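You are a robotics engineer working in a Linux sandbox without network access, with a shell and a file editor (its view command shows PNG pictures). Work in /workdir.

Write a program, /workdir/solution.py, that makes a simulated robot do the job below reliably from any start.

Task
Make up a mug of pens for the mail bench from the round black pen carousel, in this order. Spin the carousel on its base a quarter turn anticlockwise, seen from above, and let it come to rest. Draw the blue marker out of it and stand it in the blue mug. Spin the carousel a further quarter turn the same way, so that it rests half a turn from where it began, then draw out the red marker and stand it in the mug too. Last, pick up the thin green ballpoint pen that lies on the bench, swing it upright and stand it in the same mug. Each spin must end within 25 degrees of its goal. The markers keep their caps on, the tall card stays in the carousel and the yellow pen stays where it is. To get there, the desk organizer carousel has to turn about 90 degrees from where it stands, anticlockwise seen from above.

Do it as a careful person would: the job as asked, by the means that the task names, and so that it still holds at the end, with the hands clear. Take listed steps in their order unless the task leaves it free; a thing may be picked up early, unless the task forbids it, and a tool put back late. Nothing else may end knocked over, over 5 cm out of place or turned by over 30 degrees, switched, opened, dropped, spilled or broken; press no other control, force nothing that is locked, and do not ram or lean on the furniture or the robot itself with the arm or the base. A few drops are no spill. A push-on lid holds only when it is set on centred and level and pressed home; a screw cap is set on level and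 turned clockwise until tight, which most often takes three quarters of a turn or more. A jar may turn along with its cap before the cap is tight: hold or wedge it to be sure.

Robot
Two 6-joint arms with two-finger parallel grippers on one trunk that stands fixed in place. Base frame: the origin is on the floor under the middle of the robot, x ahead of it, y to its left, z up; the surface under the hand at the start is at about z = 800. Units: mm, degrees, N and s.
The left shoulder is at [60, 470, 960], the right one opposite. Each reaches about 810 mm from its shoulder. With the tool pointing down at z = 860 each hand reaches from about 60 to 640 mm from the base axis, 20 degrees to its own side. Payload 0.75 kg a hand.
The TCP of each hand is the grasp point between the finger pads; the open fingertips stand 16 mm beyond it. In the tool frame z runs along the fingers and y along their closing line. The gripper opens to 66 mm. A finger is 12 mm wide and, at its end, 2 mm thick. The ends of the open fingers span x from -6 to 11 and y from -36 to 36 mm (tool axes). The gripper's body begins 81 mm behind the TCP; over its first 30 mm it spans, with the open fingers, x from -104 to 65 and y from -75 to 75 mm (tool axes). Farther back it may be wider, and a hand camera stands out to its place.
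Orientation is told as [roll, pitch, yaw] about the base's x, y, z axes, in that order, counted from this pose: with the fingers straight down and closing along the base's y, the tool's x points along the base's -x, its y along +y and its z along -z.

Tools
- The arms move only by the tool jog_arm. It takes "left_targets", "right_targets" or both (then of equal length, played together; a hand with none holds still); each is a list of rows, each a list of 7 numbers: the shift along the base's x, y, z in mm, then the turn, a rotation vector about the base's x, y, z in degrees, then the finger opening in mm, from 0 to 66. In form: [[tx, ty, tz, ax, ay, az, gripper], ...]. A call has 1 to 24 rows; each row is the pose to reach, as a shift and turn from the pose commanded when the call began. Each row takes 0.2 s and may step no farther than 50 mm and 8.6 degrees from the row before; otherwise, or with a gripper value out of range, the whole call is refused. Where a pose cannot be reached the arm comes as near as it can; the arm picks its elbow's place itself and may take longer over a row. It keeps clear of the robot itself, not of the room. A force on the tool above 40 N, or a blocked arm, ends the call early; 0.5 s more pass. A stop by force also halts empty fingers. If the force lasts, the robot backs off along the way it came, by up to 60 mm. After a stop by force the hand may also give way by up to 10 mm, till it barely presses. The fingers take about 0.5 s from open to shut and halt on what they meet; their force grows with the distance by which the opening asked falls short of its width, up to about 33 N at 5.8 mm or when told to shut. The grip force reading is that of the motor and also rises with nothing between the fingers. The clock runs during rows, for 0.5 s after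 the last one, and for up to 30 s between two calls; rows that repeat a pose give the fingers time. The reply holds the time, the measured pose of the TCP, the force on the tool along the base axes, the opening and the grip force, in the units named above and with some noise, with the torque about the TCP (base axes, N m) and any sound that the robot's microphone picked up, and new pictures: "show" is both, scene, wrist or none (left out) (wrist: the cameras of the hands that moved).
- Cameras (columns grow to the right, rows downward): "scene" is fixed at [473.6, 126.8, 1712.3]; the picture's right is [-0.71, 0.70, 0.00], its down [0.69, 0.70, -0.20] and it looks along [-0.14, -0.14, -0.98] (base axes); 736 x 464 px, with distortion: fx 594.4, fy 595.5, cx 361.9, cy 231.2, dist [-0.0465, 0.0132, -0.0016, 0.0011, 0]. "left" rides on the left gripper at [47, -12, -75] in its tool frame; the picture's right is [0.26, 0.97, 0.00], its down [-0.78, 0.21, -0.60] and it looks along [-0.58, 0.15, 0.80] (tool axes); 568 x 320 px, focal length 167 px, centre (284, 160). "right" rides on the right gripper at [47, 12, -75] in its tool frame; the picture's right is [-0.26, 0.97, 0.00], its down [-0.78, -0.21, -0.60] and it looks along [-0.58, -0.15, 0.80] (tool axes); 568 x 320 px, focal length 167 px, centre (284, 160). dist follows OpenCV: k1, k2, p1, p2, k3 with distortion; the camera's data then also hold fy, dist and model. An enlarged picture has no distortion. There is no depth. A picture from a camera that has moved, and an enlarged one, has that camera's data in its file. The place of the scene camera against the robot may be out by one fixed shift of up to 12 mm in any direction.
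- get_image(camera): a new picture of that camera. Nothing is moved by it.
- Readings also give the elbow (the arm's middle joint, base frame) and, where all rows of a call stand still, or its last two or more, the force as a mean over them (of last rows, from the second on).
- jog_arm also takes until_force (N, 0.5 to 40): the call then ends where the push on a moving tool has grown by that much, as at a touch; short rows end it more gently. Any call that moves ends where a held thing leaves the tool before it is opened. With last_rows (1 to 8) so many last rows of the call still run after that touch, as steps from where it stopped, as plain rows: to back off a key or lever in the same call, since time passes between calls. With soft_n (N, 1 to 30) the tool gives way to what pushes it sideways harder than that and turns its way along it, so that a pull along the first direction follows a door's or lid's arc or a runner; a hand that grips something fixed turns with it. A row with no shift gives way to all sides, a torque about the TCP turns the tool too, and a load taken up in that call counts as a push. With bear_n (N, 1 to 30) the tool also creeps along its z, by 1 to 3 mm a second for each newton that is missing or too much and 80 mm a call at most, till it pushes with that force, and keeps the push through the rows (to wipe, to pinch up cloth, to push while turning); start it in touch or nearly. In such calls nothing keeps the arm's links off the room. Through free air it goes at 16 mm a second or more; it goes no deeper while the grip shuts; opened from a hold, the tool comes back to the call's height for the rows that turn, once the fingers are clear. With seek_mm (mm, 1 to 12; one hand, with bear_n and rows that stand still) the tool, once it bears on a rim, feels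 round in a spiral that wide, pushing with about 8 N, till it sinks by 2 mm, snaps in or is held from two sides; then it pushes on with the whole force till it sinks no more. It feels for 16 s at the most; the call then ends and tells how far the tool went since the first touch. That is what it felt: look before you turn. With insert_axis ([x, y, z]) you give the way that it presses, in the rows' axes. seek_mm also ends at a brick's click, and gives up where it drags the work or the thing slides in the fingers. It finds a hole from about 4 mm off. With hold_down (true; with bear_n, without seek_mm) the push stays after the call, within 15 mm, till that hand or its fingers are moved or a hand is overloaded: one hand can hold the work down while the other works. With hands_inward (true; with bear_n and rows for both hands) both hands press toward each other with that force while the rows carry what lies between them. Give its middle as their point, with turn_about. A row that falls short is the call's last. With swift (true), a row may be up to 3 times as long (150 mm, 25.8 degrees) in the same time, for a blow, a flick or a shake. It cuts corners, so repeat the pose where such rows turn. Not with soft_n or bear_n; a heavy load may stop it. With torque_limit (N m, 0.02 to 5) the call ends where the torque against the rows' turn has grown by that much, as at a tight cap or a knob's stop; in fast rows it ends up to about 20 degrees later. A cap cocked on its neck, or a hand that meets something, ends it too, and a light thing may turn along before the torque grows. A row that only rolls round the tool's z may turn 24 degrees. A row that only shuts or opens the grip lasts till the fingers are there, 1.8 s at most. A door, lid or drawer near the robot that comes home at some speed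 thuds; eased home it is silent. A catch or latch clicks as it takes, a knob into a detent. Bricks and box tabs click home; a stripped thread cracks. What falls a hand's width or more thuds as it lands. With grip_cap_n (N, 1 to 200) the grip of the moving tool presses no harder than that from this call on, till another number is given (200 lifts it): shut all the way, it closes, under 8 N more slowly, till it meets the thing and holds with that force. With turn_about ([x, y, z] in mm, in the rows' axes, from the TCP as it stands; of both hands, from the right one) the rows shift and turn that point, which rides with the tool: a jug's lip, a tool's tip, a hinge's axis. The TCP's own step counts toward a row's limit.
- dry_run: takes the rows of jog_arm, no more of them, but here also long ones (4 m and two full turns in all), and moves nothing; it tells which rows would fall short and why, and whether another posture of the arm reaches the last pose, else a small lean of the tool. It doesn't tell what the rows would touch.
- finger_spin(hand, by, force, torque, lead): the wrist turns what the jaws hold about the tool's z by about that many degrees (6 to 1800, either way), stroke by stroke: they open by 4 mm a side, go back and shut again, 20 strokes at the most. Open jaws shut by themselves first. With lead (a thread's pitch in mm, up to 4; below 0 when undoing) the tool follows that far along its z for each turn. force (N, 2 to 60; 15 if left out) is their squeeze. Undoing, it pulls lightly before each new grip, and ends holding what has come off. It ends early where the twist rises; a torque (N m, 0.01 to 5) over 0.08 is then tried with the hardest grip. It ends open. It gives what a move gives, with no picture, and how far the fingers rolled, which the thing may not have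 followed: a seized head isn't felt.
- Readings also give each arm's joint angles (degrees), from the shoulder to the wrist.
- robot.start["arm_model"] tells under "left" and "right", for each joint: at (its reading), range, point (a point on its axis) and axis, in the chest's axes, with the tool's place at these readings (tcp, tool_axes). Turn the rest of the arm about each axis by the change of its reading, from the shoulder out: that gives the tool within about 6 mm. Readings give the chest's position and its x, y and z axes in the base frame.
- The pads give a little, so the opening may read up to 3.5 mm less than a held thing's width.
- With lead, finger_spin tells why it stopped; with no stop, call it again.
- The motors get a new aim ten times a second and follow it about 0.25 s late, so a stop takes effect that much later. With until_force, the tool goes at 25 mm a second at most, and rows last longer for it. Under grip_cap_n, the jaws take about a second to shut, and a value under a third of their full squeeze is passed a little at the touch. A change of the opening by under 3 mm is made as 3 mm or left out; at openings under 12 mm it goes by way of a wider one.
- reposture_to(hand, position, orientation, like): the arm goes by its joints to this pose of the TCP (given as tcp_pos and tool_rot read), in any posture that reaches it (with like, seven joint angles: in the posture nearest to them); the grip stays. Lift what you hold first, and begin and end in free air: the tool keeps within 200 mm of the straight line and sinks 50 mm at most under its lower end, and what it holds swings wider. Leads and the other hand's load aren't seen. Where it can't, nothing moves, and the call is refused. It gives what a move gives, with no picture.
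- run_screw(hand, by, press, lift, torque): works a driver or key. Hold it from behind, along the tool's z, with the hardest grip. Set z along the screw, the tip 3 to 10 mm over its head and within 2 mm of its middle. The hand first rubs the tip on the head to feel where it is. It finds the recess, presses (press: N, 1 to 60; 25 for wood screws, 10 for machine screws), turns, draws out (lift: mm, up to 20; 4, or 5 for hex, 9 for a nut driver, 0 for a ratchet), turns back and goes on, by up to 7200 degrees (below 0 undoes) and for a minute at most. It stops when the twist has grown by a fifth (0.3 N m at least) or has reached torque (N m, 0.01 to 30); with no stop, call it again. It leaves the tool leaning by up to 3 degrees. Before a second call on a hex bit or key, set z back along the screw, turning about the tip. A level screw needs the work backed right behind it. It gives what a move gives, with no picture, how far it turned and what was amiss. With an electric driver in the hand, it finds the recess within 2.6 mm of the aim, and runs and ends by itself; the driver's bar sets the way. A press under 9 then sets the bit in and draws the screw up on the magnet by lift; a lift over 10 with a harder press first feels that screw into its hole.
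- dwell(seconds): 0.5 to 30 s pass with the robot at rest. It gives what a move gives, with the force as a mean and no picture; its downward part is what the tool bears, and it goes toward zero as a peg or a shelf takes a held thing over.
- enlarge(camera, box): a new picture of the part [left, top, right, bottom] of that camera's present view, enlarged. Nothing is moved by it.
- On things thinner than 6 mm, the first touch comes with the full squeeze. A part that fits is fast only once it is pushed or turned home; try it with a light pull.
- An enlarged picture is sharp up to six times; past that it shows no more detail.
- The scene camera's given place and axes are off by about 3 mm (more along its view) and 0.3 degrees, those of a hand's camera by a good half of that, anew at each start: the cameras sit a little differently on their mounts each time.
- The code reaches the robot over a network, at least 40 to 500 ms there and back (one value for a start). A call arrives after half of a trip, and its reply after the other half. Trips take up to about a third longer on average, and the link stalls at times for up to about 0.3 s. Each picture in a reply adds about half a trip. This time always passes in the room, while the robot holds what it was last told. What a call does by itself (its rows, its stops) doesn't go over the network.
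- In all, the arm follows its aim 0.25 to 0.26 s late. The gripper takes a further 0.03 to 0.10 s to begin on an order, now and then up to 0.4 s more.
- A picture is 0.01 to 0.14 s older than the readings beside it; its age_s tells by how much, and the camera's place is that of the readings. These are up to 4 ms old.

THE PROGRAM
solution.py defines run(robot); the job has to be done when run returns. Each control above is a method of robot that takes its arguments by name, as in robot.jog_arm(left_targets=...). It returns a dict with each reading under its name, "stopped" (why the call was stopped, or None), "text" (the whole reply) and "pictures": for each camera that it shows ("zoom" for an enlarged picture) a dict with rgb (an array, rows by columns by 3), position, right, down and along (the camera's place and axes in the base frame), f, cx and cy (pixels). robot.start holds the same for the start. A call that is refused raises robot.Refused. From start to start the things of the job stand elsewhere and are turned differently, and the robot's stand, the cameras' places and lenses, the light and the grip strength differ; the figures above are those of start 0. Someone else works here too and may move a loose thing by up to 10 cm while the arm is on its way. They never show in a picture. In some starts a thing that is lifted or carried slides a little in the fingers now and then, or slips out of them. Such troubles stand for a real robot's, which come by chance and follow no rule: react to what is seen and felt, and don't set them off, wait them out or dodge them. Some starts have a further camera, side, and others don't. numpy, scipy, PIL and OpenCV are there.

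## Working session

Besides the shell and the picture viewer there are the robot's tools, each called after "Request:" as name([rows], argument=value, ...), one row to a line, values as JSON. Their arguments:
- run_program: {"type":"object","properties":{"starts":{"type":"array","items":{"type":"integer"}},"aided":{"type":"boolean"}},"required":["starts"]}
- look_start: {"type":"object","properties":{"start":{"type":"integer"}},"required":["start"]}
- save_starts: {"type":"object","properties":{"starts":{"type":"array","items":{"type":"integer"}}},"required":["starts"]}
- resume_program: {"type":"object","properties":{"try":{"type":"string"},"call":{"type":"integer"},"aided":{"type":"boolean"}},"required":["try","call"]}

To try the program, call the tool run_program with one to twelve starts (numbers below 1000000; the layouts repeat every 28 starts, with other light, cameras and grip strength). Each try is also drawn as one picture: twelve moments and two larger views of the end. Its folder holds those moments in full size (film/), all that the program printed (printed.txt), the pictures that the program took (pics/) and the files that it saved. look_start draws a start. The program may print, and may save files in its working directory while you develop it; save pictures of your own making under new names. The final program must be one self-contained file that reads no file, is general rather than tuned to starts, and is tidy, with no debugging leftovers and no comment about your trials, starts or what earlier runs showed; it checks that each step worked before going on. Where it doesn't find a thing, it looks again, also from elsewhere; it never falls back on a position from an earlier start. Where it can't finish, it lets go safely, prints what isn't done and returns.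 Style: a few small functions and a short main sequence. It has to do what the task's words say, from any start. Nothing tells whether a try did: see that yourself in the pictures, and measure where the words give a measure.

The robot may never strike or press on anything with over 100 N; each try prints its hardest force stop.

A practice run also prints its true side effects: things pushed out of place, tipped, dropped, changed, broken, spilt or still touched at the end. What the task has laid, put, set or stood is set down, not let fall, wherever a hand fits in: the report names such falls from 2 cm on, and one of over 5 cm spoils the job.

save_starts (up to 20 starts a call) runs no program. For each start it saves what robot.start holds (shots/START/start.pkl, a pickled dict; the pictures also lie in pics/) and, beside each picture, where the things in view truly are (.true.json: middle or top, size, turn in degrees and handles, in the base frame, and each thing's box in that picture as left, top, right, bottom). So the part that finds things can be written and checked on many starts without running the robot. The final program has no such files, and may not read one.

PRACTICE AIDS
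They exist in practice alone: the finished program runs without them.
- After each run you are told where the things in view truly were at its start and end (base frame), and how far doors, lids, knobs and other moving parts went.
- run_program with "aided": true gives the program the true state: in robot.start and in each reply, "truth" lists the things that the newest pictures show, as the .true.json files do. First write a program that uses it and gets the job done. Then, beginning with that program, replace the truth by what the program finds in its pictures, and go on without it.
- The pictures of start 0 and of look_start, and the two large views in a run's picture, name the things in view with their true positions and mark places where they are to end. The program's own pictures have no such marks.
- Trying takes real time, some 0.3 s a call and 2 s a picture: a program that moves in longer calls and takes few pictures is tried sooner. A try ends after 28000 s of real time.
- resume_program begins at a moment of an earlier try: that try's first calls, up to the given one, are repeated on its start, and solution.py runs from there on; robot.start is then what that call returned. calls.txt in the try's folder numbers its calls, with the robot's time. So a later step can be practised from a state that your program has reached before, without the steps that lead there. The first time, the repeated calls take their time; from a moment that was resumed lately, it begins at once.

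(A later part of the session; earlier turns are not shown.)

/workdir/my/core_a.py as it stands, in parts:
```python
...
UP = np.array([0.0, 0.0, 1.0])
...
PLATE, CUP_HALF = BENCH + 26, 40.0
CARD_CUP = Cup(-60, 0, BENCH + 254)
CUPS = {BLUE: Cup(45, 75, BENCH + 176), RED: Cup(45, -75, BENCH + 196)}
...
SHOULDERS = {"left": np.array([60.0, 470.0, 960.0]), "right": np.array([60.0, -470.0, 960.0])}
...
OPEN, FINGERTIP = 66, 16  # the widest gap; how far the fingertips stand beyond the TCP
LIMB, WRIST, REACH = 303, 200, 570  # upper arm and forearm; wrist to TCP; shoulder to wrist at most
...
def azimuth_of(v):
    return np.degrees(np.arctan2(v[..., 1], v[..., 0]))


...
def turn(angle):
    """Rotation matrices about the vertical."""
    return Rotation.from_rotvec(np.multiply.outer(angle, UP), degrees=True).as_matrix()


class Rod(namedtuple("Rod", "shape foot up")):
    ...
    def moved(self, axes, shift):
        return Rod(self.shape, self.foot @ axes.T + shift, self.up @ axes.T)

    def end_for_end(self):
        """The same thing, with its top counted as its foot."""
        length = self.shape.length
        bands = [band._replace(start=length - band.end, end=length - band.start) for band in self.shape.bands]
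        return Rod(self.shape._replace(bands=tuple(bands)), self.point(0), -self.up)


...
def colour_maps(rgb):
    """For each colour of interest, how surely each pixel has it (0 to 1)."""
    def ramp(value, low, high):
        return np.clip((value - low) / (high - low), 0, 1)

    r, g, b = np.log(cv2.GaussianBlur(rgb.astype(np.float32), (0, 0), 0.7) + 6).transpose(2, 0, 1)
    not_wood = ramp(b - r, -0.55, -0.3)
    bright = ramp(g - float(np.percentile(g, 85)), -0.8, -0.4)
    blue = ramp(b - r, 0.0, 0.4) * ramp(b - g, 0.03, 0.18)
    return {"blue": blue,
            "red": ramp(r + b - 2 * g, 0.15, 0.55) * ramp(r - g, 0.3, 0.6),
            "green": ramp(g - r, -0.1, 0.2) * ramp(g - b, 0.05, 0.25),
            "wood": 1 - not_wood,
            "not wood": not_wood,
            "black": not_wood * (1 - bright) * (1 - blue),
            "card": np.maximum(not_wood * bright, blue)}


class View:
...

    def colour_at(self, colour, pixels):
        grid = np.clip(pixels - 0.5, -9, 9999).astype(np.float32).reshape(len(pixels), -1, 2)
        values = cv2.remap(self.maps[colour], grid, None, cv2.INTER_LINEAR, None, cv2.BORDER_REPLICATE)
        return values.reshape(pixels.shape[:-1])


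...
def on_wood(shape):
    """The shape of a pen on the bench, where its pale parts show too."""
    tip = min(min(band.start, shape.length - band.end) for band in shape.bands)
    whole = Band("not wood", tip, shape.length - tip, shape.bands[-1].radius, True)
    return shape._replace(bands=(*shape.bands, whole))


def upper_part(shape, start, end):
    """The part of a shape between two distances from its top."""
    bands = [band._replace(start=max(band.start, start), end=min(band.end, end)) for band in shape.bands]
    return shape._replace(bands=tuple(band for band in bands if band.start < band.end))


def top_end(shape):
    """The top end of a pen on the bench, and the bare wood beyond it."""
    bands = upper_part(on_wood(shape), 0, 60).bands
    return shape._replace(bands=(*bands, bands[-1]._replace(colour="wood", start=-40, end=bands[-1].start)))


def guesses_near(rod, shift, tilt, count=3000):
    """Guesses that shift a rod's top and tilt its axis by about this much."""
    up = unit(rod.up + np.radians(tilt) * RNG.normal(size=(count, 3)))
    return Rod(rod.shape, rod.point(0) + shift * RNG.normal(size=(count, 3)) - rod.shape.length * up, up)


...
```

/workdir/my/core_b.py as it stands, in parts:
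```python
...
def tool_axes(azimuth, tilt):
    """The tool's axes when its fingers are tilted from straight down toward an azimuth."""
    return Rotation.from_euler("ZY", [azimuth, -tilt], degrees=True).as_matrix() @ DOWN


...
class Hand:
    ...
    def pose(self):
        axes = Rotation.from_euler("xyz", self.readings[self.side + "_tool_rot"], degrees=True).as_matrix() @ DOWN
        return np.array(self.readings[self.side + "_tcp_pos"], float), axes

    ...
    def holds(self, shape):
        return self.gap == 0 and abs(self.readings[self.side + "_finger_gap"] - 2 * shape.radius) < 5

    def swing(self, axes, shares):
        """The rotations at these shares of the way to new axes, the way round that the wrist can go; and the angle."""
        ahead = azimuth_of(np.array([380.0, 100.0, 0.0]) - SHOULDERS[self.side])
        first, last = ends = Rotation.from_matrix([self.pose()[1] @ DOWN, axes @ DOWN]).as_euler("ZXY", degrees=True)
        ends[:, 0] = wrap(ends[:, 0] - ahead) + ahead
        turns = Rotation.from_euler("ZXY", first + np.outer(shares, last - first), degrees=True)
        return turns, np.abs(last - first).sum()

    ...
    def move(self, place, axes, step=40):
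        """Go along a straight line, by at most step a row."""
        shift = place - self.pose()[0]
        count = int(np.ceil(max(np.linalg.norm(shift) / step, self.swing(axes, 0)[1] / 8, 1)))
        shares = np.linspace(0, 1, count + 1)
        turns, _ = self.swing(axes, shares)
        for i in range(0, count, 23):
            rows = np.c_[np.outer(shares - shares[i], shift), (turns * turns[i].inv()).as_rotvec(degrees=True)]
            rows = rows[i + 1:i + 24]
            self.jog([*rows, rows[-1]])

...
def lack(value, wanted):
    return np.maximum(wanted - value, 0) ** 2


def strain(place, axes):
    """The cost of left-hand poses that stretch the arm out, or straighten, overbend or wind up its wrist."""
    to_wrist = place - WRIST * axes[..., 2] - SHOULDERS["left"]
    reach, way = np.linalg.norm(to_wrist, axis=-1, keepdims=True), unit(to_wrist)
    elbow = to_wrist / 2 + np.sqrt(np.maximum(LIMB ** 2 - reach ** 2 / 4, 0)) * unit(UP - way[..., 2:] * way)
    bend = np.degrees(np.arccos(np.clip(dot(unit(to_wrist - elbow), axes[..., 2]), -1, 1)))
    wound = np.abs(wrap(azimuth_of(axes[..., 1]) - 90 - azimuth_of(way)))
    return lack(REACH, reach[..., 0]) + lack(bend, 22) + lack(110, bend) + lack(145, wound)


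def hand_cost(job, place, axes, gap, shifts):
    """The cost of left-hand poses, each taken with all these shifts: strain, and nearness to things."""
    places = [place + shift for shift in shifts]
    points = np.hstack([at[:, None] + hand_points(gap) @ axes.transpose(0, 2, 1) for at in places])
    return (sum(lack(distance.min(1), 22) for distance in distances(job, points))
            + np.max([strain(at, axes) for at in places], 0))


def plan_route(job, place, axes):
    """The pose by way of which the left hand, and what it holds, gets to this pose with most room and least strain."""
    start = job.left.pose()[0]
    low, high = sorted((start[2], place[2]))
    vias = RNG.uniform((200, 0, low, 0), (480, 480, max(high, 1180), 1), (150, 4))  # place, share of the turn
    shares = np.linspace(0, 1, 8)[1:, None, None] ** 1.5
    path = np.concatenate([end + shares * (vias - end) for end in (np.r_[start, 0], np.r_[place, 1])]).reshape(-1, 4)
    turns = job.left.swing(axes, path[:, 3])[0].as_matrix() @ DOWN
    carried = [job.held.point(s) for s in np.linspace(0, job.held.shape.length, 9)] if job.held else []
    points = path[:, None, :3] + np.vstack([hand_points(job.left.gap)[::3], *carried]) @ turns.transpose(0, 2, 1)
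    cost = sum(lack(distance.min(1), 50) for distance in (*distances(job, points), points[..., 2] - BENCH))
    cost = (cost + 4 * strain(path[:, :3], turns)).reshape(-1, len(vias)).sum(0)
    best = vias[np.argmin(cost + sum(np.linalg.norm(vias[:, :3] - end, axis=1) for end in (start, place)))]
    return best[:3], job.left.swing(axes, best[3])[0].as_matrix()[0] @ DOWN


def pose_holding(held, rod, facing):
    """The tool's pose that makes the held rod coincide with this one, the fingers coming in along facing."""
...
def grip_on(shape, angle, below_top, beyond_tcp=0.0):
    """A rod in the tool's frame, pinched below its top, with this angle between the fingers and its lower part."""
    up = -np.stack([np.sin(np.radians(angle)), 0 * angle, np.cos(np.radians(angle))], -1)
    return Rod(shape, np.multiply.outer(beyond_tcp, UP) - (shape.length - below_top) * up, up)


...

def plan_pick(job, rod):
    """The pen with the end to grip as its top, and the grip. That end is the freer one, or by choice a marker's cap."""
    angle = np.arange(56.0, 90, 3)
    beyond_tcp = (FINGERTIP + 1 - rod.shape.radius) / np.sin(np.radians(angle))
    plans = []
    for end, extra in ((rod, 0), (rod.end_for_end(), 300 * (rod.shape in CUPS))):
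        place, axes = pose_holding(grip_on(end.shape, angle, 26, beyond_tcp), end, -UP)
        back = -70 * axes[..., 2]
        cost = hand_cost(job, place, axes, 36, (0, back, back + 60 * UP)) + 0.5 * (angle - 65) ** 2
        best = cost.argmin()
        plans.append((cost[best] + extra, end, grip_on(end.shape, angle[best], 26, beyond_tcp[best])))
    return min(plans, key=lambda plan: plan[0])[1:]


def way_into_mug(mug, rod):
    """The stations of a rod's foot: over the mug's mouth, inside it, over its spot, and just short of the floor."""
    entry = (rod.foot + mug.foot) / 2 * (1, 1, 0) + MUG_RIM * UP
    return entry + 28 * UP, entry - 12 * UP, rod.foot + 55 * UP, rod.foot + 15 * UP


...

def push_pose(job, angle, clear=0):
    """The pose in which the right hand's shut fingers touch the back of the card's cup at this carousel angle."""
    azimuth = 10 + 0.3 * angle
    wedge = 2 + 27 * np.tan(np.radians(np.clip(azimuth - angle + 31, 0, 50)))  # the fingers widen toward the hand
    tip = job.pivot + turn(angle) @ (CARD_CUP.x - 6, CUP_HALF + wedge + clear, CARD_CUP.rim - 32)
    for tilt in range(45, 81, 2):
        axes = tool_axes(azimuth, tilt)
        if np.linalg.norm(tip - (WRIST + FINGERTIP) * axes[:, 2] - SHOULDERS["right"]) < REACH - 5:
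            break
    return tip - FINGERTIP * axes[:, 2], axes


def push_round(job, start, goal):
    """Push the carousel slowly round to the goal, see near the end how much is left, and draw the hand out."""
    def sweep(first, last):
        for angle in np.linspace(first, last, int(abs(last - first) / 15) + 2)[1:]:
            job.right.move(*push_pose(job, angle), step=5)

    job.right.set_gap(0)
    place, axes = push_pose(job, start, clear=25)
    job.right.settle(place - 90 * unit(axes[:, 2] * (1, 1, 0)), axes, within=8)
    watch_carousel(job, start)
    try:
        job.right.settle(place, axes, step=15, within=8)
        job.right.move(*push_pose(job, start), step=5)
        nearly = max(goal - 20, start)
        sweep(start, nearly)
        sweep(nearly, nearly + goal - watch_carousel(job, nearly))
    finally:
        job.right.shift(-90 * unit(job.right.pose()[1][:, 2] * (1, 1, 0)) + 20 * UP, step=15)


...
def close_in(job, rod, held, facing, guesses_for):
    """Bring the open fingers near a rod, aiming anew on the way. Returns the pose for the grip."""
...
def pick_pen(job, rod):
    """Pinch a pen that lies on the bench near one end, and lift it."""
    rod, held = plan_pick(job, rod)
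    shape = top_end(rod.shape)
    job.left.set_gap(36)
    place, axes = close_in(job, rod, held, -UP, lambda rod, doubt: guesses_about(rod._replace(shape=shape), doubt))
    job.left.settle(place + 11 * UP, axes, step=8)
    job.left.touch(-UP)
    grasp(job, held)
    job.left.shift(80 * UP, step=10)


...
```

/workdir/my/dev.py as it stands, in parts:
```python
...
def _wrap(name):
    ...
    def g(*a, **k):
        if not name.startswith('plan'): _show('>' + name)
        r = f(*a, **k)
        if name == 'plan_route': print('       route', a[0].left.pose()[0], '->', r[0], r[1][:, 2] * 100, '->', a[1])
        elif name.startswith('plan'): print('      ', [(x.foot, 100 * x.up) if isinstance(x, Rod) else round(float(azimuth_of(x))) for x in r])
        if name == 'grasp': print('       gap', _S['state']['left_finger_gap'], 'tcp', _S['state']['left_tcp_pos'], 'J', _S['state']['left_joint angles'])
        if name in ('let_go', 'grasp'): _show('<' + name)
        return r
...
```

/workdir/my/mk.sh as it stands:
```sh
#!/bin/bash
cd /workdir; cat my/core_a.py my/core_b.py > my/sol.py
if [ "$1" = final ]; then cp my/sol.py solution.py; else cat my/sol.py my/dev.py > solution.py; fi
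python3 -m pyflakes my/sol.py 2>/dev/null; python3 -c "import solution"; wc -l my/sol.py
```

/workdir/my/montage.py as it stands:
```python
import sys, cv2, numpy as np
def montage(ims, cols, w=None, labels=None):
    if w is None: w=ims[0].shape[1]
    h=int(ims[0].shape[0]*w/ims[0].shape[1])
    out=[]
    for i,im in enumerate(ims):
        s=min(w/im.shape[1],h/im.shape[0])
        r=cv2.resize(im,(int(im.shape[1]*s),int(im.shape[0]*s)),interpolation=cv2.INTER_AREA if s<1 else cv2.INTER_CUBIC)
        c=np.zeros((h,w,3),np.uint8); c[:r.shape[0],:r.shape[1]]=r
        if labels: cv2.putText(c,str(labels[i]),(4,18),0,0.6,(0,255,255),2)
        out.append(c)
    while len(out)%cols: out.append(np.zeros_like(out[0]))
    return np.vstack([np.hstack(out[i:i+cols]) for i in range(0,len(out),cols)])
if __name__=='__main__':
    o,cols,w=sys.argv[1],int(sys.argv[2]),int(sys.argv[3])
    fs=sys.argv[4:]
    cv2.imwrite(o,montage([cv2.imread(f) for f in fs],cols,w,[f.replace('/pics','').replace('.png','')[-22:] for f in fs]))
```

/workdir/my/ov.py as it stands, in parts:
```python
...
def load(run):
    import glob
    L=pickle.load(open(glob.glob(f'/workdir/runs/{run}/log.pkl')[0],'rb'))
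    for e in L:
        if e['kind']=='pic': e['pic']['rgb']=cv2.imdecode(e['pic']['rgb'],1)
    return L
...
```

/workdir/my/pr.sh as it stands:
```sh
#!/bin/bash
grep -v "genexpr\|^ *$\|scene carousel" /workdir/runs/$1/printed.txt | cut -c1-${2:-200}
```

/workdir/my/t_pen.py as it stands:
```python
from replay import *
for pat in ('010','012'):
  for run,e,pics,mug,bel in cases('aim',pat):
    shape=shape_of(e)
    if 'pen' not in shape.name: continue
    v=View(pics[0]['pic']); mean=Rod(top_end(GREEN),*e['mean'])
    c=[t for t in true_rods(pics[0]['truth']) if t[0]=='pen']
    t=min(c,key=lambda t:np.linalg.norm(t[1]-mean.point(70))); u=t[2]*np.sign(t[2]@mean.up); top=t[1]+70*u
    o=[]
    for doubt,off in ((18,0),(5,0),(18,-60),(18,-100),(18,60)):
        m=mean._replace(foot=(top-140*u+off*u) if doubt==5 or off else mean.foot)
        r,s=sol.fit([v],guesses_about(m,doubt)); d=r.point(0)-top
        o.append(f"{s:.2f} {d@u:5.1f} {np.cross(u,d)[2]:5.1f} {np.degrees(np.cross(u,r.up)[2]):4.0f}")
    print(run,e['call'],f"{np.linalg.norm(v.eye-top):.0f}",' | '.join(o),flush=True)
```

View /tmp/ov.png

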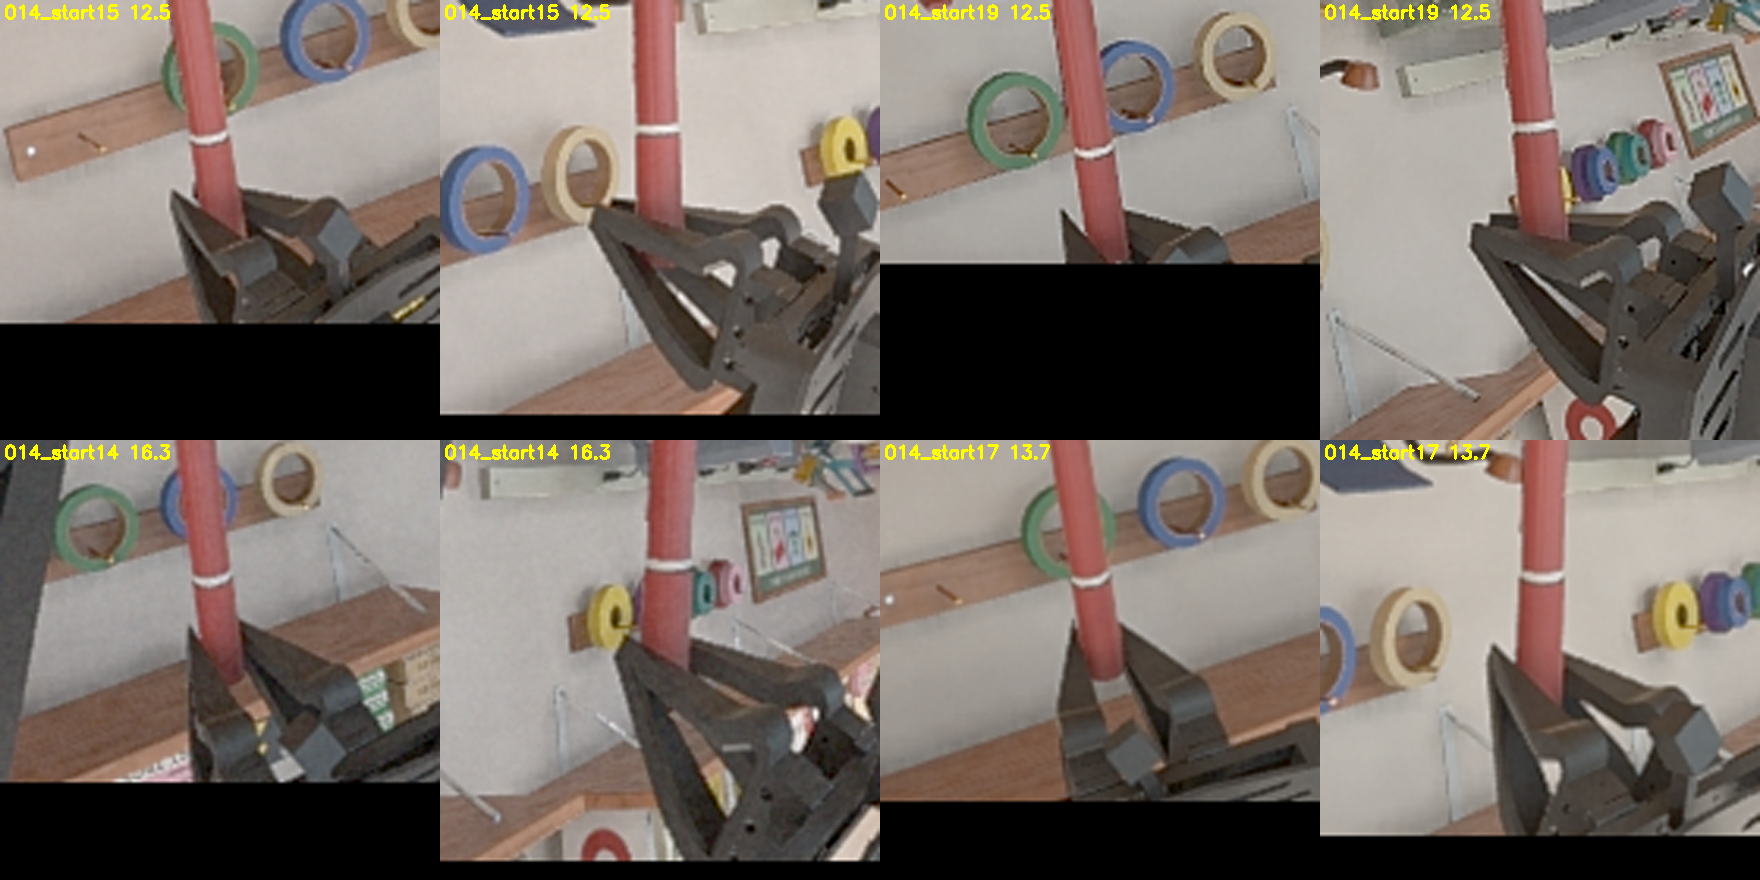

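```bash
cd /workdir && python3 - <<'EOF'
import sys,pickle; sys.path.insert(0,'/workdir/my')
from ov import load
d=pickle.load(open('shots/0/start.pkl','rb'))
for j in d['arm_model']['right']['joints'] if 'joints' in d['arm_model']['right'] else [d['arm_model']['right']]: print(j)
L=load('014_start16')
for e in L:
    if e['kind']=='jog' and e['side']=='right' and e['call']<22: s=e['state']; print(e['call'],s['right_tcp_pos'],s['right_tool_rot'],s['right_joint angles'])
EOF
grep -h "out of reach" runs/014_start16/printed.txt | cut -c1-400; my/pr.sh 014_start15 220 | grep -A14 ">pick_pen"
```

```text
{'at': [51.27, 13.67, 0.0, 81.86, -0.01, 85.31, 51.17], 'range': [[-175.0, 175.0], [-104.0, 70.0], [0.0, 0.0], [2.0, 178.0], [-175.0, 175.0], [-105.0, 126.0], [-175.0, 175.0]], 'point': [[60.0, -470.0, -48.1], [60.0, -470.0, 0.0], [60.0, -470.0, 0.0], [140.6, -369.5, 277.4], [265.1, -214.2, 258.1], [327.4, -136.6, 248.5], [326.4, -137.8, 143.8]], 'axis': [[0.0, 0.0, 1.0], [-0.7802, 0.6256, 0.0], [0.0, 0.0, 0.0], [-0.7802, 0.6256, 0.0], [0.6227, 0.7765, -0.0964], [-0.7802, 0.6256, -0.0002], [-0.009, -0.0115, -0.9999]], 'slides': [False, False, False, False, False, False, False], 'tcp': [325.6, -138.9, 48.8], 'tool_axes': [[-1.0, -0.0011, 0.0082], [-0.0012, 0.9999, -0.0115], [-0.0082, -0.0115, -0.9999]]}
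3 [258.7, -398.6, 1105.3] [1.0, -19.7, 10.2] [22.9, -40.2, 0.0, 117.5, -3.3, 83.3, 12.4]
7 [258.5, -398.4, 1104.9] [0.9, -19.8, 10.2] [23.1, -40.3, 0.0, 117.7, -3.5, 83.1, 12.5]
8 [420.3, 93.7, 1019.3] [-3.4, -78.8, 13.0] [72.5, 47.9, 0.0, 53.4, -83.2, 61.7, 96.2]
10 [489.0, 112.5, 1023.5] [-1.3, -79.2, 11.2] [66.8, 68.4, 0.0, 12.7, -71.9, 59.9, 72.7]
11 [494.5, 111.1, 1023.1] [-1.0, -79.0, 11.2] [66.2, 68.5, 0.0, 12.5, -71.3, 59.1, 72.1]
12 [494.8, 110.9, 1023.1] [-0.9, -79.0, 11.2] [66.1, 68.5, 0.0, 12.5, -71.3, 59.1, 72.2]
13 [496.1, 110.5, 1023.4] [-0.7, -79.0, 11.0] [66.0, 68.5, 0.0, 12.5, -71.3, 58.8, 72.2]
14 [504.8, 88.3, 997.2] [-7.8, -77.6, 17.1] [64.4, 57.8, 0.0, 37.9, -78.9, 54.9, 86.6]
15 [492.0, 62.6, 1029.9] [1.3, -71.1, 11.8] [63.1, 44.0, 0.0, 53.5, -71.6, 49.7, 84.2]
16 [488.0, 34.0, 1029.9] [-0.2, -54.6, 17.9] [59.0, 37.7, 0.0, 55.2, -44.5, 50.2, 59.0]
17 [492.1, 10.4, 1033.4] [0.9, -44.8, 20.6] [54.8, 35.7, 0.0, 53.0, -27.9, 54.9, 42.5]
18 [500.2, -13.4, 1039.3] [0.4, -44.8, 26.1] [51.4, 30.6, 0.0, 60.8, -23.0, 49.1, 34.0]
19 [510.0, -31.2, 1035.0] [0.7, -44.9, 29.5] [48.2, 28.0, 0.0, 65.9, -18.0, 44.0, 26.5]
21 [518.6, -40.7, 1033.6] [0.3, -45.2, 33.5] [45.8, 27.2, 0.0, 67.7, -12.8, 41.3, 18.4]
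  [10] jog right f=7 ['right hand out of reach, approached as far as the arm can: row 6 (row 6: joint 2 at its end (1 is at the shoulder); short by 13.0 mm and 1.0 degrees)'] 
  [11] jog right f=6 ['right hand out of reach, approached as far as the arm can: row 2 (row 2: joint 2 at its end (1 is at the shoulder); short by 10.0 mm and 1.0 degrees)'] 
  [12] jog right f=4 ['right hand out of reach, approached as far as the arm can: row 1 (row 1: joint 2 at its end (1 is at the shoulder); short by 11.0 mm and 1.0 degrees)'] 
  [13] jog right f=4 ['right hand out of reach, approached as far as the arm can: row 1 (row 1: joint 2 at its end (1 is at the shoulder); short by 10.0 mm and 1.0 degrees)'] 
  [238] t=356.6 >pick_pen
       [(array([374.6, 103.2, 805. ]), array([-65.5,  75.6,  -0. ])), (array([107.8,   0. ,  49.8]), array([-94.6,  -0. , -32.6]))]
       route [ 257.9  481.6 1133.3] -> [ 316.   248.  1109.9] [ 33.7  -1.  -94.2] -> [282.3 209.7 883.2]
  [243] aim           left  green pen   s=0.41 foot [384.1 106.9 805. ] up% [-66.   75.1   0. ] | mid err [ 6.9 -5.5  0. ] foot err [ 7.2 -5.3  0. ] true yaw,tilt,z [131.   0. 800.] az 131
  [244] jog left f=13 ['left hand out of reach, approached as far as the arm can: row 1 (row 1: joint 6 at its end (1 is at the shoulder); short by 15.0 mm and 1.0 degrees)'] 
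  [245] jog left f=7 ['left hand out of reach, approached as far as the arm can: row 2 (row 2: joint 6 at its end (1 is at the shoulder); short by 8.0 mm and 1.0 degrees)'] 
  [246] jog left f=8 ['left hand out of reach, approached as far as the arm can: row 2 (row 2: joint 6 at its end (1 is at the shoulder); short by 15.0 mm and 2.0 degrees)'] 
  [247] jog left f=7 ['left hand out of reach, approached as far as the arm can: row 1 (row 1: joint 6 at its end (1 is at the shoulder); short by 8.0 mm and 2.0 degrees)'] 
  [248] aim           left  green pen   s=0.40 foot [381.6 104.4 805. ] up% [-65.8  75.3   0. ] | mid err [ 4.6 -7.9  0. ] foot err [ 4.7 -7.8  0. ] true yaw,tilt,z [131.   0. 800.] az 131
  [249] jog left f=11 ['left hand out of reach, approached as far as the arm can: row 3 (row 3: joint 6 at its end (1 is at the shoulder); short by 9.0 mm and 1.0 degrees)'] 
  [250] jog left f=10 ['left hand out of reach, approached as far as the arm can: row 2 (row 2: joint 6 at its end (1 is at the shoulder); short by 5.0 mm and 2.0 degrees)'] 
  [251] jog left f=8 ['left hand out of reach, approached as far as the arm can: row 1 (row 1: joint 6 at its end (1 is at the shoulder); short by 3.0 mm and 1.0 degrees)'] 
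  [252] jog left f=9 ['left hand out of reach, approached as far as the arm can: row 1 (row 1: joint 6 at its end (1 is at the shoulder); short by 3.0 mm and 1.0 degrees)'] 
  [253] jog left f=7 [] [  1.8  -3.2 -13.3]
  [253] t=383.7 >grasp
```

```bash
cd /workdir && grep -h "aim .*green" runs/014_*/printed.txt | cut -c1-150; python3 my/ov.py 014_start15 2 243 248
```

```text
  [178] aim           left  green pen   s=0.54 foot [272.5 -74.4 805. ] up% [38.1 92.5  0. ] | mid err [-4.8 -1.6  0. ] foot err [-5.3 -1.5  0. ] true
  [181] aim           left  green pen   s=0.55 foot [273.2 -75.8 805. ] up% [38.5 92.3  0. ] | mid err [-3.9 -3.2  0. ] foot err [-4.6 -2.9  0. ] true
  [243] aim           left  green pen   s=0.41 foot [384.1 106.9 805. ] up% [-66.   75.1   0. ] | mid err [ 6.9 -5.5  0. ] foot err [ 7.2 -5.3  0. ] t
  [248] aim           left  green pen   s=0.40 foot [381.6 104.4 805. ] up% [-65.8  75.3   0. ] | mid err [ 4.6 -7.9  0. ] foot err [ 4.7 -7.8  0. ] t
  [189] aim           left  green pen   s=0.47 foot [433.2 272.9 805. ] up% [-95.8 -28.6   0. ] | mid err [-6.9  7.9  0. ] foot err [-8.  12.2  0. ] t
  [192] aim           left  green pen   s=0.44 foot [436.7 277.7 805. ] up% [-95.5 -29.6   0. ] | mid err [-3.1 12.   0. ] foot err [-4.5 16.9  0. ] t
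  [190] aim           left  green pen   s=0.58 foot [289.4 285.6 805. ] up% [-11.6 -99.3   0. ] | mid err [5.3 7.  0. ] foot err [6.  6.9 0. ] true ya
  [193] aim           left  green pen   s=0.57 foot [288.8 286.  805. ] up% [-11.7 -99.3   0. ] | mid err [4.6 7.4 0. ] foot err [5.4 7.3 0. ] true ya
  [182] aim           left  green pen   s=0.48 foot [351.6  71.6 805. ] up% [-29.1  95.7   0. ] | mid err [ 1.2 -5.5  0. ] foot err [ 3.5 -4.8  0. ] t
  [185] aim           left  green pen   s=0.48 foot [350.7  69.8 805. ] up% [-28.2  95.9   0. ] | mid err [ 0.9 -7.   0. ] foot err [ 2.6 -6.6  0. ] t
  [176] aim           left  green pen   s=0.51 foot [320.2 -41.3 805. ] up% [-12.4  99.2   0. ] | mid err [  0.6 -25.8   0. ] foot err [ -0.5 -26.    
  [179] aim           left  green pen   s=0.49 foot [321.1 -41.1 805. ] up% [-12.6  99.2   0. ] | mid err [  1.2 -25.6   0. ] foot err [  0.3 -25.7   
  [181] aim           left  green pen   s=0.50 foot [322.6 -49.6 805. ] up% [-12.7  99.2   0. ] | mid err [  2.7 -34.2   0. ] foot err [  1.8 -34.3   
  [179] aim           left  green pen   s=0.55 foot [330.  228.8 805. ] up% [ 24.6 -96.9   0. ] | mid err [ -2.8 -13.1   0. ] foot err [ -1.9 -12.8   
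  [181] aim           left  green pen   s=0.53 foot [329.6 229.5 805. ] up% [ 25.1 -96.8   0. ] | mid err [ -2.8 -12.3   0. ] foot err [ -2.3 -12.2   
```

View /tmp/ov.png

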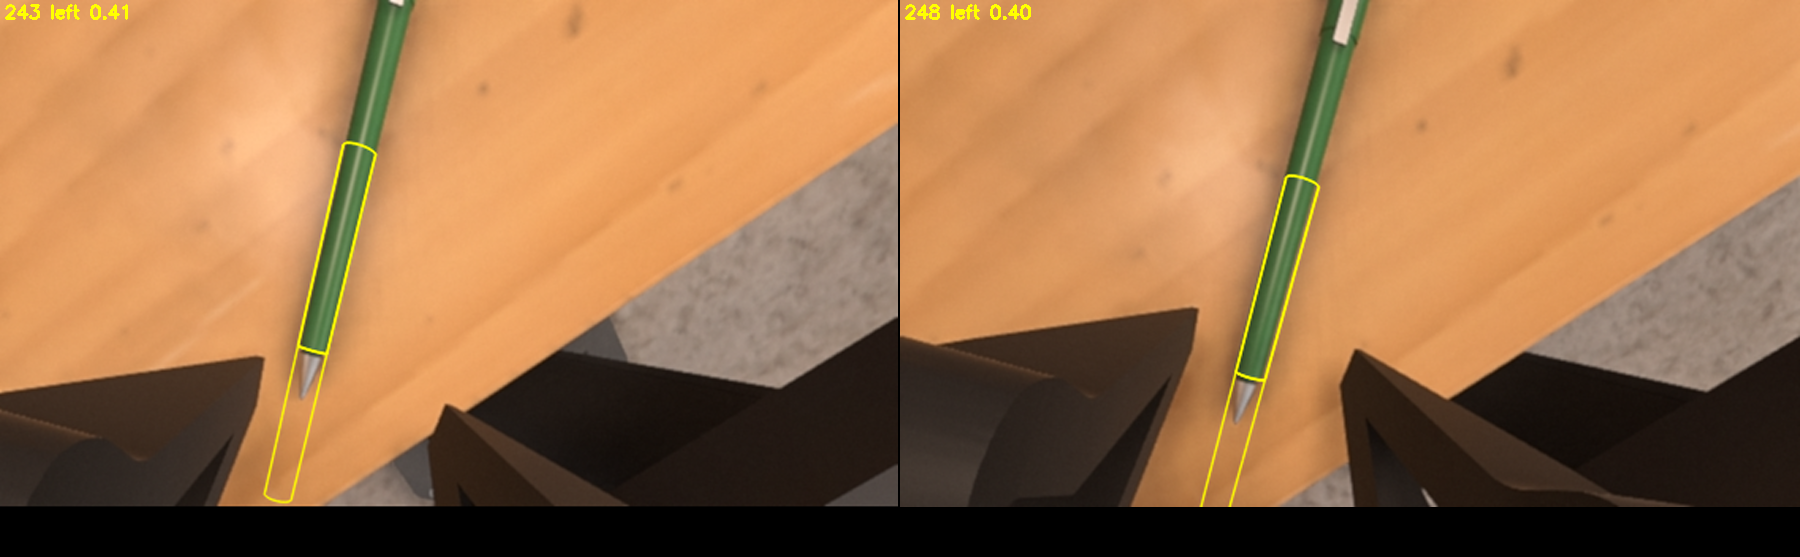

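```bash
cd /workdir && my/pr.sh 014_start19 220 | grep -v view_of_mug | grep -A36 ">pick_pen"; python3 my/ov.py 014_start19 3 176 179 181 190 198 200
```

```text
  [172] t=282.0 >pick_pen
       [(array([312.1,  -7. , 805. ]), array([-14.8,  98.9,  -0. ])), (array([100.7,   0. ,  67.1]), array([-88.3,  -0. , -46.9]))]
       route [ 259.3  479.7 1131.2] -> [288.4 274.7 984.7] [ -6.1  -9.  -99.4] -> [289.3 144.5 878.8]
  [176] aim           left  green pen   s=0.51 foot [320.2 -41.3 805. ] up% [-12.4  99.2   0. ] | mid err [  0.6 -25.8   0. ] foot err [ -0.5 -26.    0. ] true yaw,tilt,z [-82.   0. 800.] az 97
  [179] aim           left  green pen   s=0.49 foot [321.1 -41.1 805. ] up% [-12.6  99.2   0. ] | mid err [  1.2 -25.6   0. ] foot err [  0.3 -25.7   0. ] true yaw,tilt,z [-82.   0. 800.] az 97
  [181] aim           left  green pen   s=0.50 foot [322.6 -49.6 805. ] up% [-12.7  99.2   0. ] | mid err [  2.7 -34.2   0. ] foot err [  1.8 -34.3   0. ] true yaw,tilt,z [-82.   0. 800.] az 97
  [183] jog left f=13 [] [  2.   -2.7 -10. ]
  [183] t=304.4 >grasp
       gap 8.4 tcp [302.2, 65.6, 817.2] J [53.3, 24.5, 0.0, 111.3, 36.6, 23.7, 118.6]
  [184] t=306.3 <grasp 
        marker [418.5 262.1 811. ] [46.1 -4.6 88.6] 
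        marker [414.6 278.  811.3] [52.7 -4.6 84.8] 
        mug [441. 273. 800.] [  0.   0. 100.] 
        pen [306.  52. 805.] [-82.   0. 800.]
  [185] t=308.8 >stand_in_mug
       [(array([408.2, 282. , 812. ]), array([22.9, -2.9, 97.3])), -7]
       route [304.4  70.6 874.1] -> [ 393.4  226.8 1046.2] [ 27.2  18.9 -94.4] -> [ 436.2  277.8 1132.9]
  [191] sight_held_rod right green pen   s=0.61 foot [ 411.6  275.7 1052.8] up% [24.   2.2 97. ] | mid err [-12.6   5.3   2.7] foot err [-12.5   2.9   2.7] true yaw,tilt,z [ 177.   76. 1049.] az 5
  [199] sight_held_rod right green pen   s=0.74 foot [422.1 281.6 925.8] up% [25.9 -3.6 96.5] | mid err [-5.8  6.   7.3] foot err [-6.4  4.2  7.4] true yaw,tilt,z [166.  75. 917.] az -8
  [204] jog left f=7 [] [ 0.6 -1.2 -3.5]
  [204] t=348.9 >let_go 
        marker [414.7 262.  811.3] [47.  -2.3 88.2] 
        marker [424.7 276.  810.3] [42.4  0.  90.6] 
        mug [438. 274. 800.] [  0.   0. 100.] 
        pen [427. 274. 882.] [168.  76. 813.]
  [206] t=353.8 <let_go 
        marker [425.9 279.  809.8] [41.   1.1 91.2] 
        marker [413.7 264.  811.4] [49.2 -1.1 87. ] 
        mug [438. 275. 800.] [  0.   0. 100.] 
        pen [439. 278. 873.] [-180.   65.  807.]
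       route [ 381.3  283.1 1033.8] -> [ 353.4  353.7 1063.7] [ 70.6  -6.7 -70.5] -> [ 260.  480. 1130.]
  [211] t=364.0 >survey_mug
  [212] find          scene mug         s=0.72 foot [429.8 277.  800. ] up% [  0.   0. 100.] | foot err [-8.2  2.   0. ] top err [-8.2  2.   0. ]
  [213] find          scene mug         s=0.53 foot [432.1 275.  800. ] up% [  0.   0. 100.] | foot err [-5.9  0.   0. ] top err [-5.9  0.   0. ]
  [218] survey_mug    right blue marker s=0.30 foot [429.3 281.3 807. ] up% [36.   0.5 93.3] | foot err [ 3.4  2.3 -2.8] top err [-6.7  1.1  1.5]
  [218] survey_mug    right red marker  s=0.62 foot [414.9 267.9 807. ] up% [43.  -4.  90.2] | foot err [ 1.2  3.9 -4.4] top err [-11.3  -1.7   1.9]
  [218] survey_mug    right green pen   s=0.60 foot [400.1 284.3 807. ] up% [41.5 -6.8 90.7] | mid err [-9.8  1.5 -2.5] foot err [-9.3  6.3 -2.6] true yaw,tilt,z [-180.   65.  807.] az -9
```

View /tmp/ov.png

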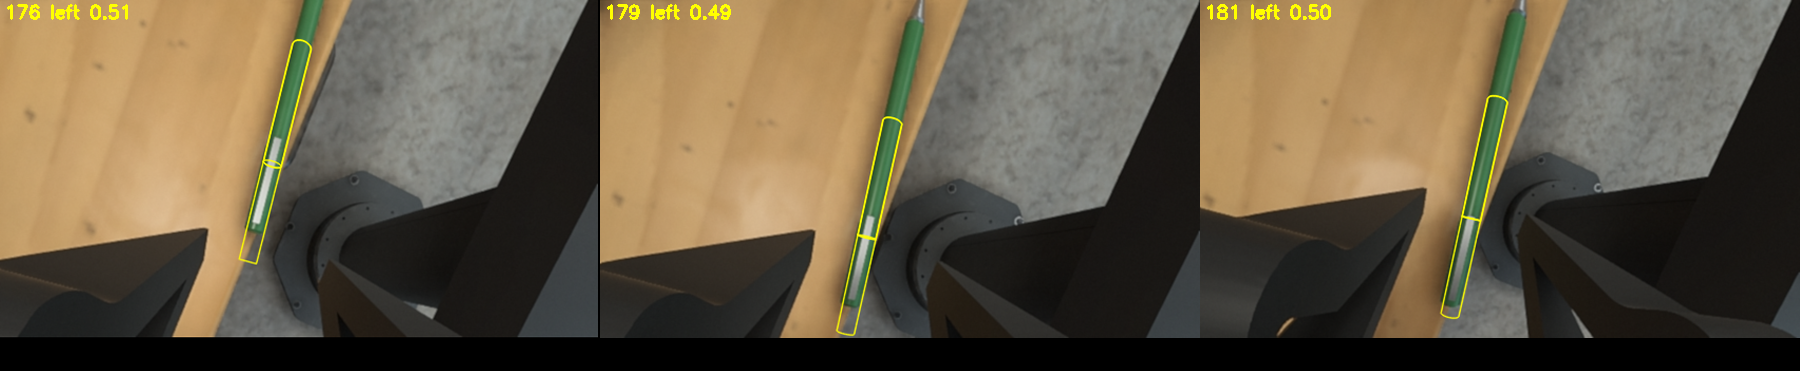

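```bash
cd /workdir && python3 - <<'EOF'
a=open('my/core_a.py').read(); b=open('my/core_b.py').read()
def rep(s,old,new):
    assert s.count(old)==1,(s.count(old),old); return s.replace(old,new)
a=rep(a,'''            "not wood": not_wood,
''','')
a=rep(a,'''    def colour_at(self, colour, pixels):
''','''    def colour_at(self, colour, pixels):
        if colour.startswith("not "):
            return 1 - self.colour_at(colour[len("not "):], pixels)
''')
old=a[a.index('def top_end(shape):'):a.index('def guesses_near(')]
a=rep(a,old,'''def top_end(shape):
    """The top end of a pen on the bench, and the stretch beyond it where its colour has ended."""
    bands = upper_part(on_wood(shape), 0, 60).bands
    beyond = bands[0]._replace(colour="not " + bands[0].colour, start=-30, end=bands[0].start)
    return shape._replace(bands=(*bands, beyond))


''')
b=rep(b,'''        return self.gap == 0 and abs(self.readings[self.side + "_finger_gap"] - 2 * shape.radius) < 5
''','''        return self.gap == 0 and shape.radius < self.readings[self.side + "_finger_gap"] < 3 * shape.radius
''')
b=rep(b,'''    def swing(self, axes, shares):
        """The rotations at these shares of the way to new axes, the way round that the wrist can go; and the angle."""
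        ahead = azimuth_of(np.array([380.0, 100.0, 0.0]) - SHOULDERS[self.side])
''','''    def swing(self, place, axes, shares):
        """The rotations at these shares of the way to a new pose, the way round that the wrist can go; and the angle."""
        ahead = azimuth_of(np.array([self.pose()[0], place]) - SHOULDERS[self.side])
''')
b=rep(b,"self.swing(axes, 0)[1] / 8","self.swing(place, axes, 0)[1] / 8")
b=rep(b,"turns, _ = self.swing(axes, shares)","turns, _ = self.swing(place, axes, shares)")
b=rep(b,"job.left.swing(axes, path[:, 3])","job.left.swing(place, axes, path[:, 3])")
b=rep(b,"job.left.swing(axes, best[3])","job.left.swing(place, axes, best[3])")
b=rep(b,"lack(145, wound)","lack(150, wound)")
old=b[b.index('def plan_pick(job, rod):'):b.index('def way_into_mug(')]
b=rep(b,old,'''def plan_pick(job, rod):
    """The pen with the end to grip as its top, the grip, and how far askew the fingers close in to spare the wrist.

    That end is the freer one, or by choice a marker's cap.
    """
    angle = np.arange(56.0, 90, 3)
    beyond_tcp = (FINGERTIP + 1 - rod.shape.radius) / np.sin(np.radians(angle))
    plans = []
    for end, extra in ((rod, 0), (rod.end_for_end(), 300 * (rod.shape in CUPS))):
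        for skew in (0, -8, 8, -16, 16):
            place, axes = pose_holding(grip_on(end.shape, angle, 26, beyond_tcp).moved(turn(skew), 0), end, -UP)
            back = -70 * axes[..., 2]
            cost = hand_cost(job, place, axes, 36, (0, back, back + 60 * UP)) + 0.5 * (angle - 65) ** 2 + skew ** 2
            best = cost.argmin()
            plans.append((cost[best] + extra, end, grip_on(end.shape, angle[best], 26, beyond_tcp[best]), skew))
    return min(plans, key=lambda plan: plan[0])[1:]


''')
b=rep(b,'''    rod, held = plan_pick(job, rod)
    shape = top_end(rod.shape)
''','''    rod, held, skew = plan_pick(job, rod)
    askew, shape = held.moved(turn(skew), 0), top_end(rod.shape)
''')
b=rep(b,"close_in(job, rod, held, -UP,","close_in(job, rod, askew, -UP,")
old=b[b.index('def push_pose('):b.index('def push_round(')]
b=rep(b,old,'''def push_pose(job, angle, clear=0):
    """The pose in which the right hand's shut fingers touch the back of the card's cup at this carousel angle.

    Where the cup is far away the hand lies flatter, and at last it points more along the arm.
    """
    for stretch in range(0, 45, 2):
        azimuth, tilt = 10 + 0.3 * angle + max(stretch - 34, 0), 45 + min(stretch, 34)
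        wedge = 2 + 27 * np.tan(np.radians(np.clip(azimuth - angle + 31, 0, 50)))  # the fingers widen toward the hand
        tip = job.pivot + turn(angle) @ (CARD_CUP.x - 6, CUP_HALF + wedge + clear, CARD_CUP.rim - 32)
        axes = tool_axes(azimuth, tilt)
        if np.linalg.norm(tip - (WRIST + FINGERTIP) * axes[:, 2] - SHOULDERS["right"]) < REACH - 5:
            break
    return tip - FINGERTIP * axes[:, 2], axes


''')
open('my/core_a.py','w').write(a); open('my/core_b.py','w').write(b)
d=open('my/dev.py').read()
d=rep(d,"if isinstance(x, Rod) else round(float(azimuth_of(x)))","if isinstance(x, Rod) else x if np.isscalar(x) else round(float(azimuth_of(x)))")
open('my/dev.py','w').write(d)
EOF
my/mk.sh; cd my; sed -i "s/for pat in ('010','012')/for pat in ('014','010')/" t_pen.py; OMP_NUM_THREADS=1 python3 t_pen.py
python3 - <<'EOF'
from sol import *
class J: pass
np.set_printoptions(precision=0,suppress=True)
for pv in ((530,-30),(530,20),(580,-30),(592,32)):
    j=J(); j.pivot=np.array([*pv,0.])
    for a,c in ((0,25),(0,0),(15,0),(30,0)):
        p,ax=push_pose(j,a,c); print(pv,a,c,p,round(float(azimuth_of(ax[:,2]))),round(np.degrees(np.arccos(-ax[2,2]))),round(np.linalg.norm(p-200*ax[:,2]-SHOULDERS['right'])))
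EOF
```

```text
895 my/sol.py
014_start14 178 163 0.58  -3.1   3.4   -0 | 0.58  -3.1   3.4   -0 | 0.58  -3.3   3.4   -0 | 0.46 -50.3   4.8    1 | 0.58  -3.0   3.4   -0
014_start14 181 129 0.59  -4.3   1.6   -1 | 0.59  -4.3   1.6   -1 | 0.59  -4.4   1.6   -1 | 0.45 -45.3   3.0    1 | 0.59  -4.3   1.6   -1
014_start15 243 163 0.44  -8.3  -1.4    0 | 0.44  -8.0  -1.5   -0 | 0.44  -8.3  -1.4    0 | 0.36 -37.8  -2.6   -2 | 0.44  -8.1  -1.3    0
014_start15 248 137 0.43  -8.7   0.7   -0 | 0.43  -8.7   0.7   -0 | 0.43  -8.8   0.8   -0 | 0.34 -47.1   2.8    2 | 0.43  -8.7   0.7   -0
014_start16 189 166 0.52   4.8  -4.8    4 | 0.52   4.8  -4.9    4 | 0.46 -53.3  -9.6    2 | 0.46 -53.3  -9.6    2 | 0.52   4.8  -4.8    4
014_start16 192 127 0.48   0.3  -7.2    4 | 0.48   0.4  -7.2    4 | 0.48   0.2  -7.3    4 | 0.37 -35.4  -8.5    6 | 0.48   1.4  -7.0    5
014_start17 190 165 0.63  -7.3   3.8   -1 | 0.63  -7.2   3.8   -1 | 0.63  -7.4   3.8   -1 | 0.48 -60.6   5.3    1 | 0.63  -7.2   3.8   -1
014_start17 193 128 0.62  -7.3   2.9   -1 | 0.62  -7.3   2.9   -1 | 0.62  -7.3   2.9   -1 | 0.62  -7.4   2.9   -1 | 0.62  -7.3   3.0   -1
014_start18 182 161 0.50  -4.8   2.2    1 | 0.50  -4.7   2.2    1 | 0.50  -4.8   2.2    1 | 0.40 -45.8   0.0   -0 | 0.49  -4.5   2.9    2
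014_start18 185 130 0.50  -6.9   2.6    1 | 0.50  -6.8   2.6    1 | 0.50  -6.9   2.6    1 | 0.40 -51.3   2.8    3 | 0.46  -3.6   2.5    1
014_start19 176 167 0.54 -34.7   0.4   -3 | 0.49   6.9   0.7   -1 | 0.54 -36.2   0.5   -3 | 0.53 -39.8   3.3    0 | 0.49   7.0   0.7   -1
014_start19 179 164 0.56 -35.3  -0.3   -3 | 0.48   8.0   0.2   -1 | 0.56 -35.3  -0.3   -3 | 0.53 -65.7   3.0    0 | 0.48   8.1   0.2   -1
014_start19 181 134 0.57 -35.3  -0.6   -3 | 0.48   7.4  -0.5   -1 | 0.57 -35.3  -0.6   -3 | 0.53 -67.3   2.6    0 | 0.48   7.5  -0.4   -1
014_start20 179 161 0.58  11.9  -7.0   -1 | 0.58  11.8  -7.0   -1 | 0.55 -29.8  -7.5   -2 | 0.55 -29.8  -7.7   -2 | 0.58  11.9  -7.0   -1
014_start20 181 128 0.56  11.2  -6.5   -0 | 0.56  11.1  -6.5   -0 | 0.55 -23.1  -7.4   -2 | 0.50 -23.9  -5.3    1 | 0.56  11.2  -6.5   -0
010_start1 161 164 0.65   8.2  -0.2   -0 | 0.65   8.2  -0.2   -0 | 0.65   8.2  -0.2   -0 | 0.51 -53.7   0.9    1 | 0.65   8.2  -0.2   -0
010_start1 164 124 0.65   8.4  -0.6   -0 | 0.65   8.4  -0.5   -0 | 0.65   8.4  -0.6   -0 | 0.53 -35.4  -1.8   -2 | 0.65   8.4  -0.6   -0
010_start10 192 165 0.51  -9.7  -8.1   -2 | 0.51  -9.7  -8.1   -2 | 0.51  -9.8  -8.1   -2 | 0.44 -39.7  -6.2   -0 | 0.49  -8.8  -8.2   -1
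010_start10 194 125 0.52 -10.0  -7.0   -2 | 0.52  -9.6  -6.9   -1 | 0.52 -10.0  -7.0   -2 | 0.42 -40.9  -7.1   -3 | 0.52  -9.9  -6.8   -1
010_start12 170 167 0.58  -4.1   3.8   -3 | 0.58  -4.1   3.8   -3 | 0.58  -4.1   3.8   -3 | 0.48 -60.4   6.3   -5 | 0.58  -4.1   3.8   -3
010_start12 173 126 0.57  -3.6   2.2   -4 | 0.57  -3.6   2.1   -4 | 0.57  -3.7   2.1   -4 | 0.46 -53.9   4.7   -5 | 0.57  -3.6   2.1   -4
010_start13 155 165 0.61   7.8   4.2    2 | 0.61   7.8   4.2    2 | 0.48 -33.2   1.4   -0 | 0.48 -33.2   1.4   -0 | 0.61   7.8   4.2    2
010_start13 158 122 0.60   4.8   4.0    1 | 0.60   4.8   4.1    2 | 0.60   4.8   4.1    2 | 0.60   4.8   4.0    1 | 0.60   4.8   4.1    1
010_start3 181 168 0.64  13.8  -4.0   -1 | 0.64  13.7  -4.0   -1 | 0.54 -28.9  -4.8   -2 | 0.51 -38.0  -4.6   -2 | 0.64  13.8  -4.0   -1
010_start3 184 126 0.63  12.8  -3.9   -1 | 0.63  12.8  -3.9   -1 | 0.53 -29.9  -4.7   -2 | 0.37 -39.4  -2.1    2 | 0.63  12.8  -3.9   -1
010_start5 150 163 0.61   9.5 -13.0    1 | 0.61   9.5 -13.0    1 | 0.50 -32.5 -15.5   -0 | 0.50 -32.5 -15.5   -0 | 0.61   9.5 -13.0    1
010_start5 153 128 0.56   6.8 -10.4    2 | 0.56   6.7 -10.4    2 | 0.56   6.8 -10.4    2 | 0.47 -35.6 -13.2    1 | 0.56   6.8 -10.4    2
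010_start6 165 165 0.64  16.8  -0.7   -1 | 0.64  16.8  -0.7   -1 | 0.56 -24.7  -0.9   -3 | 0.56 -24.7  -0.9   -3 | 0.64  16.9  -0.7   -2
010_start6 167 124 0.64  15.8  -2.8   -2 | 0.64  15.8  -2.8   -2 | 0.54 -25.8  -2.8   -3 | 0.54 -25.8  -2.8   -3 | 0.64  15.8  -2.8   -2
010_start7 194 165 0.63  13.0  -9.4    6 | 0.63  13.0  -9.5    6 | 0.63  13.0  -9.4    6 | 0.50 -28.9 -15.2    4 | 0.63  13.0  -9.4    6
010_start7 196 125 0.62   9.4  -8.2    7 | 0.04   0.4  17.2    7 | 0.62   9.4  -8.2    7 | 0.50 -30.6 -14.2    5 | 0.62   9.4  -8.2    7
010_start7 243 227 0.13   2.0  -0.0   -0 | 0.00 -140.0  -0.0   -0 | 0.00 -200.0  -0.0   -0 | 0.00 -240.0  -0.0   -0 | 0.02 -80.0  -0.0   -0
010_start8 153 165 0.64   5.2  -1.1    2 | 0.64   5.2  -1.1    2 | 0.64   5.2  -1.1    2 | 0.50 -28.8  -1.2    4 | 0.64   5.2  -1.1    2
010_start8 158 119 0.64   8.7  -2.3    3 | 0.64   8.6  -2.4    3 | 0.64   8.7  -2.3    3 | 0.47 -20.0  -2.7    4 | 0.64   8.7  -2.3    3
010_start9 198 166 0.59  17.5 -11.4    1 | 0.59  17.4 -11.5    1 | 0.49 -24.5 -13.5   -1 | 0.20 -51.9 -14.0   -1 | 0.59  17.5 -11.4    1
010_start9 203 127 0.56  14.2 -10.7    2 | 0.56  14.1 -10.7    2 | 0.56  14.1 -10.7    2 | 0.48 -27.1 -13.2    0 | 0.56  14.2 -10.6    2
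(530, -30) 0 25 [ 450.   58. 1029.] 10 63 565
(530, -30) 0 0 [ 451.   33. 1032.] 10 53 564
(530, -30) 15 0 [ 440.    6. 1033.] 15 45 547
(530, -30) 30 0 [ 436.  -22. 1033.] 19 45 516
(530, 20) 0 25 [ 449.  114. 1025.] 20 79 565
(530, 20) 0 0 [ 449.   83. 1025.] 10 79 564
(530, 20) 15 0 [ 439.   56. 1031.] 15 55 564
(530, 20) 30 0 [ 436.   28. 1033.] 19 45 556
(580, -30) 0 25 [ 499.   58. 1026.] 10 77 563
(580, -30) 0 0 [ 500.   33. 1029.] 10 63 564
(580, -30) 15 0 [ 490.    6. 1032.] 14 49 560
(580, -30) 30 0 [ 486.  -22. 1033.] 19 45 542
(592, 32) 0 25 [ 511.  126. 1025.] 20 79 601
(592, 32) 0 0 [ 511.  101. 1025.] 20 79 579
(592, 32) 15 0 [ 498.   67. 1027.] 15 73 565
(592, 32) 30 0 [ 496.   40. 1031.] 19 57 562
```

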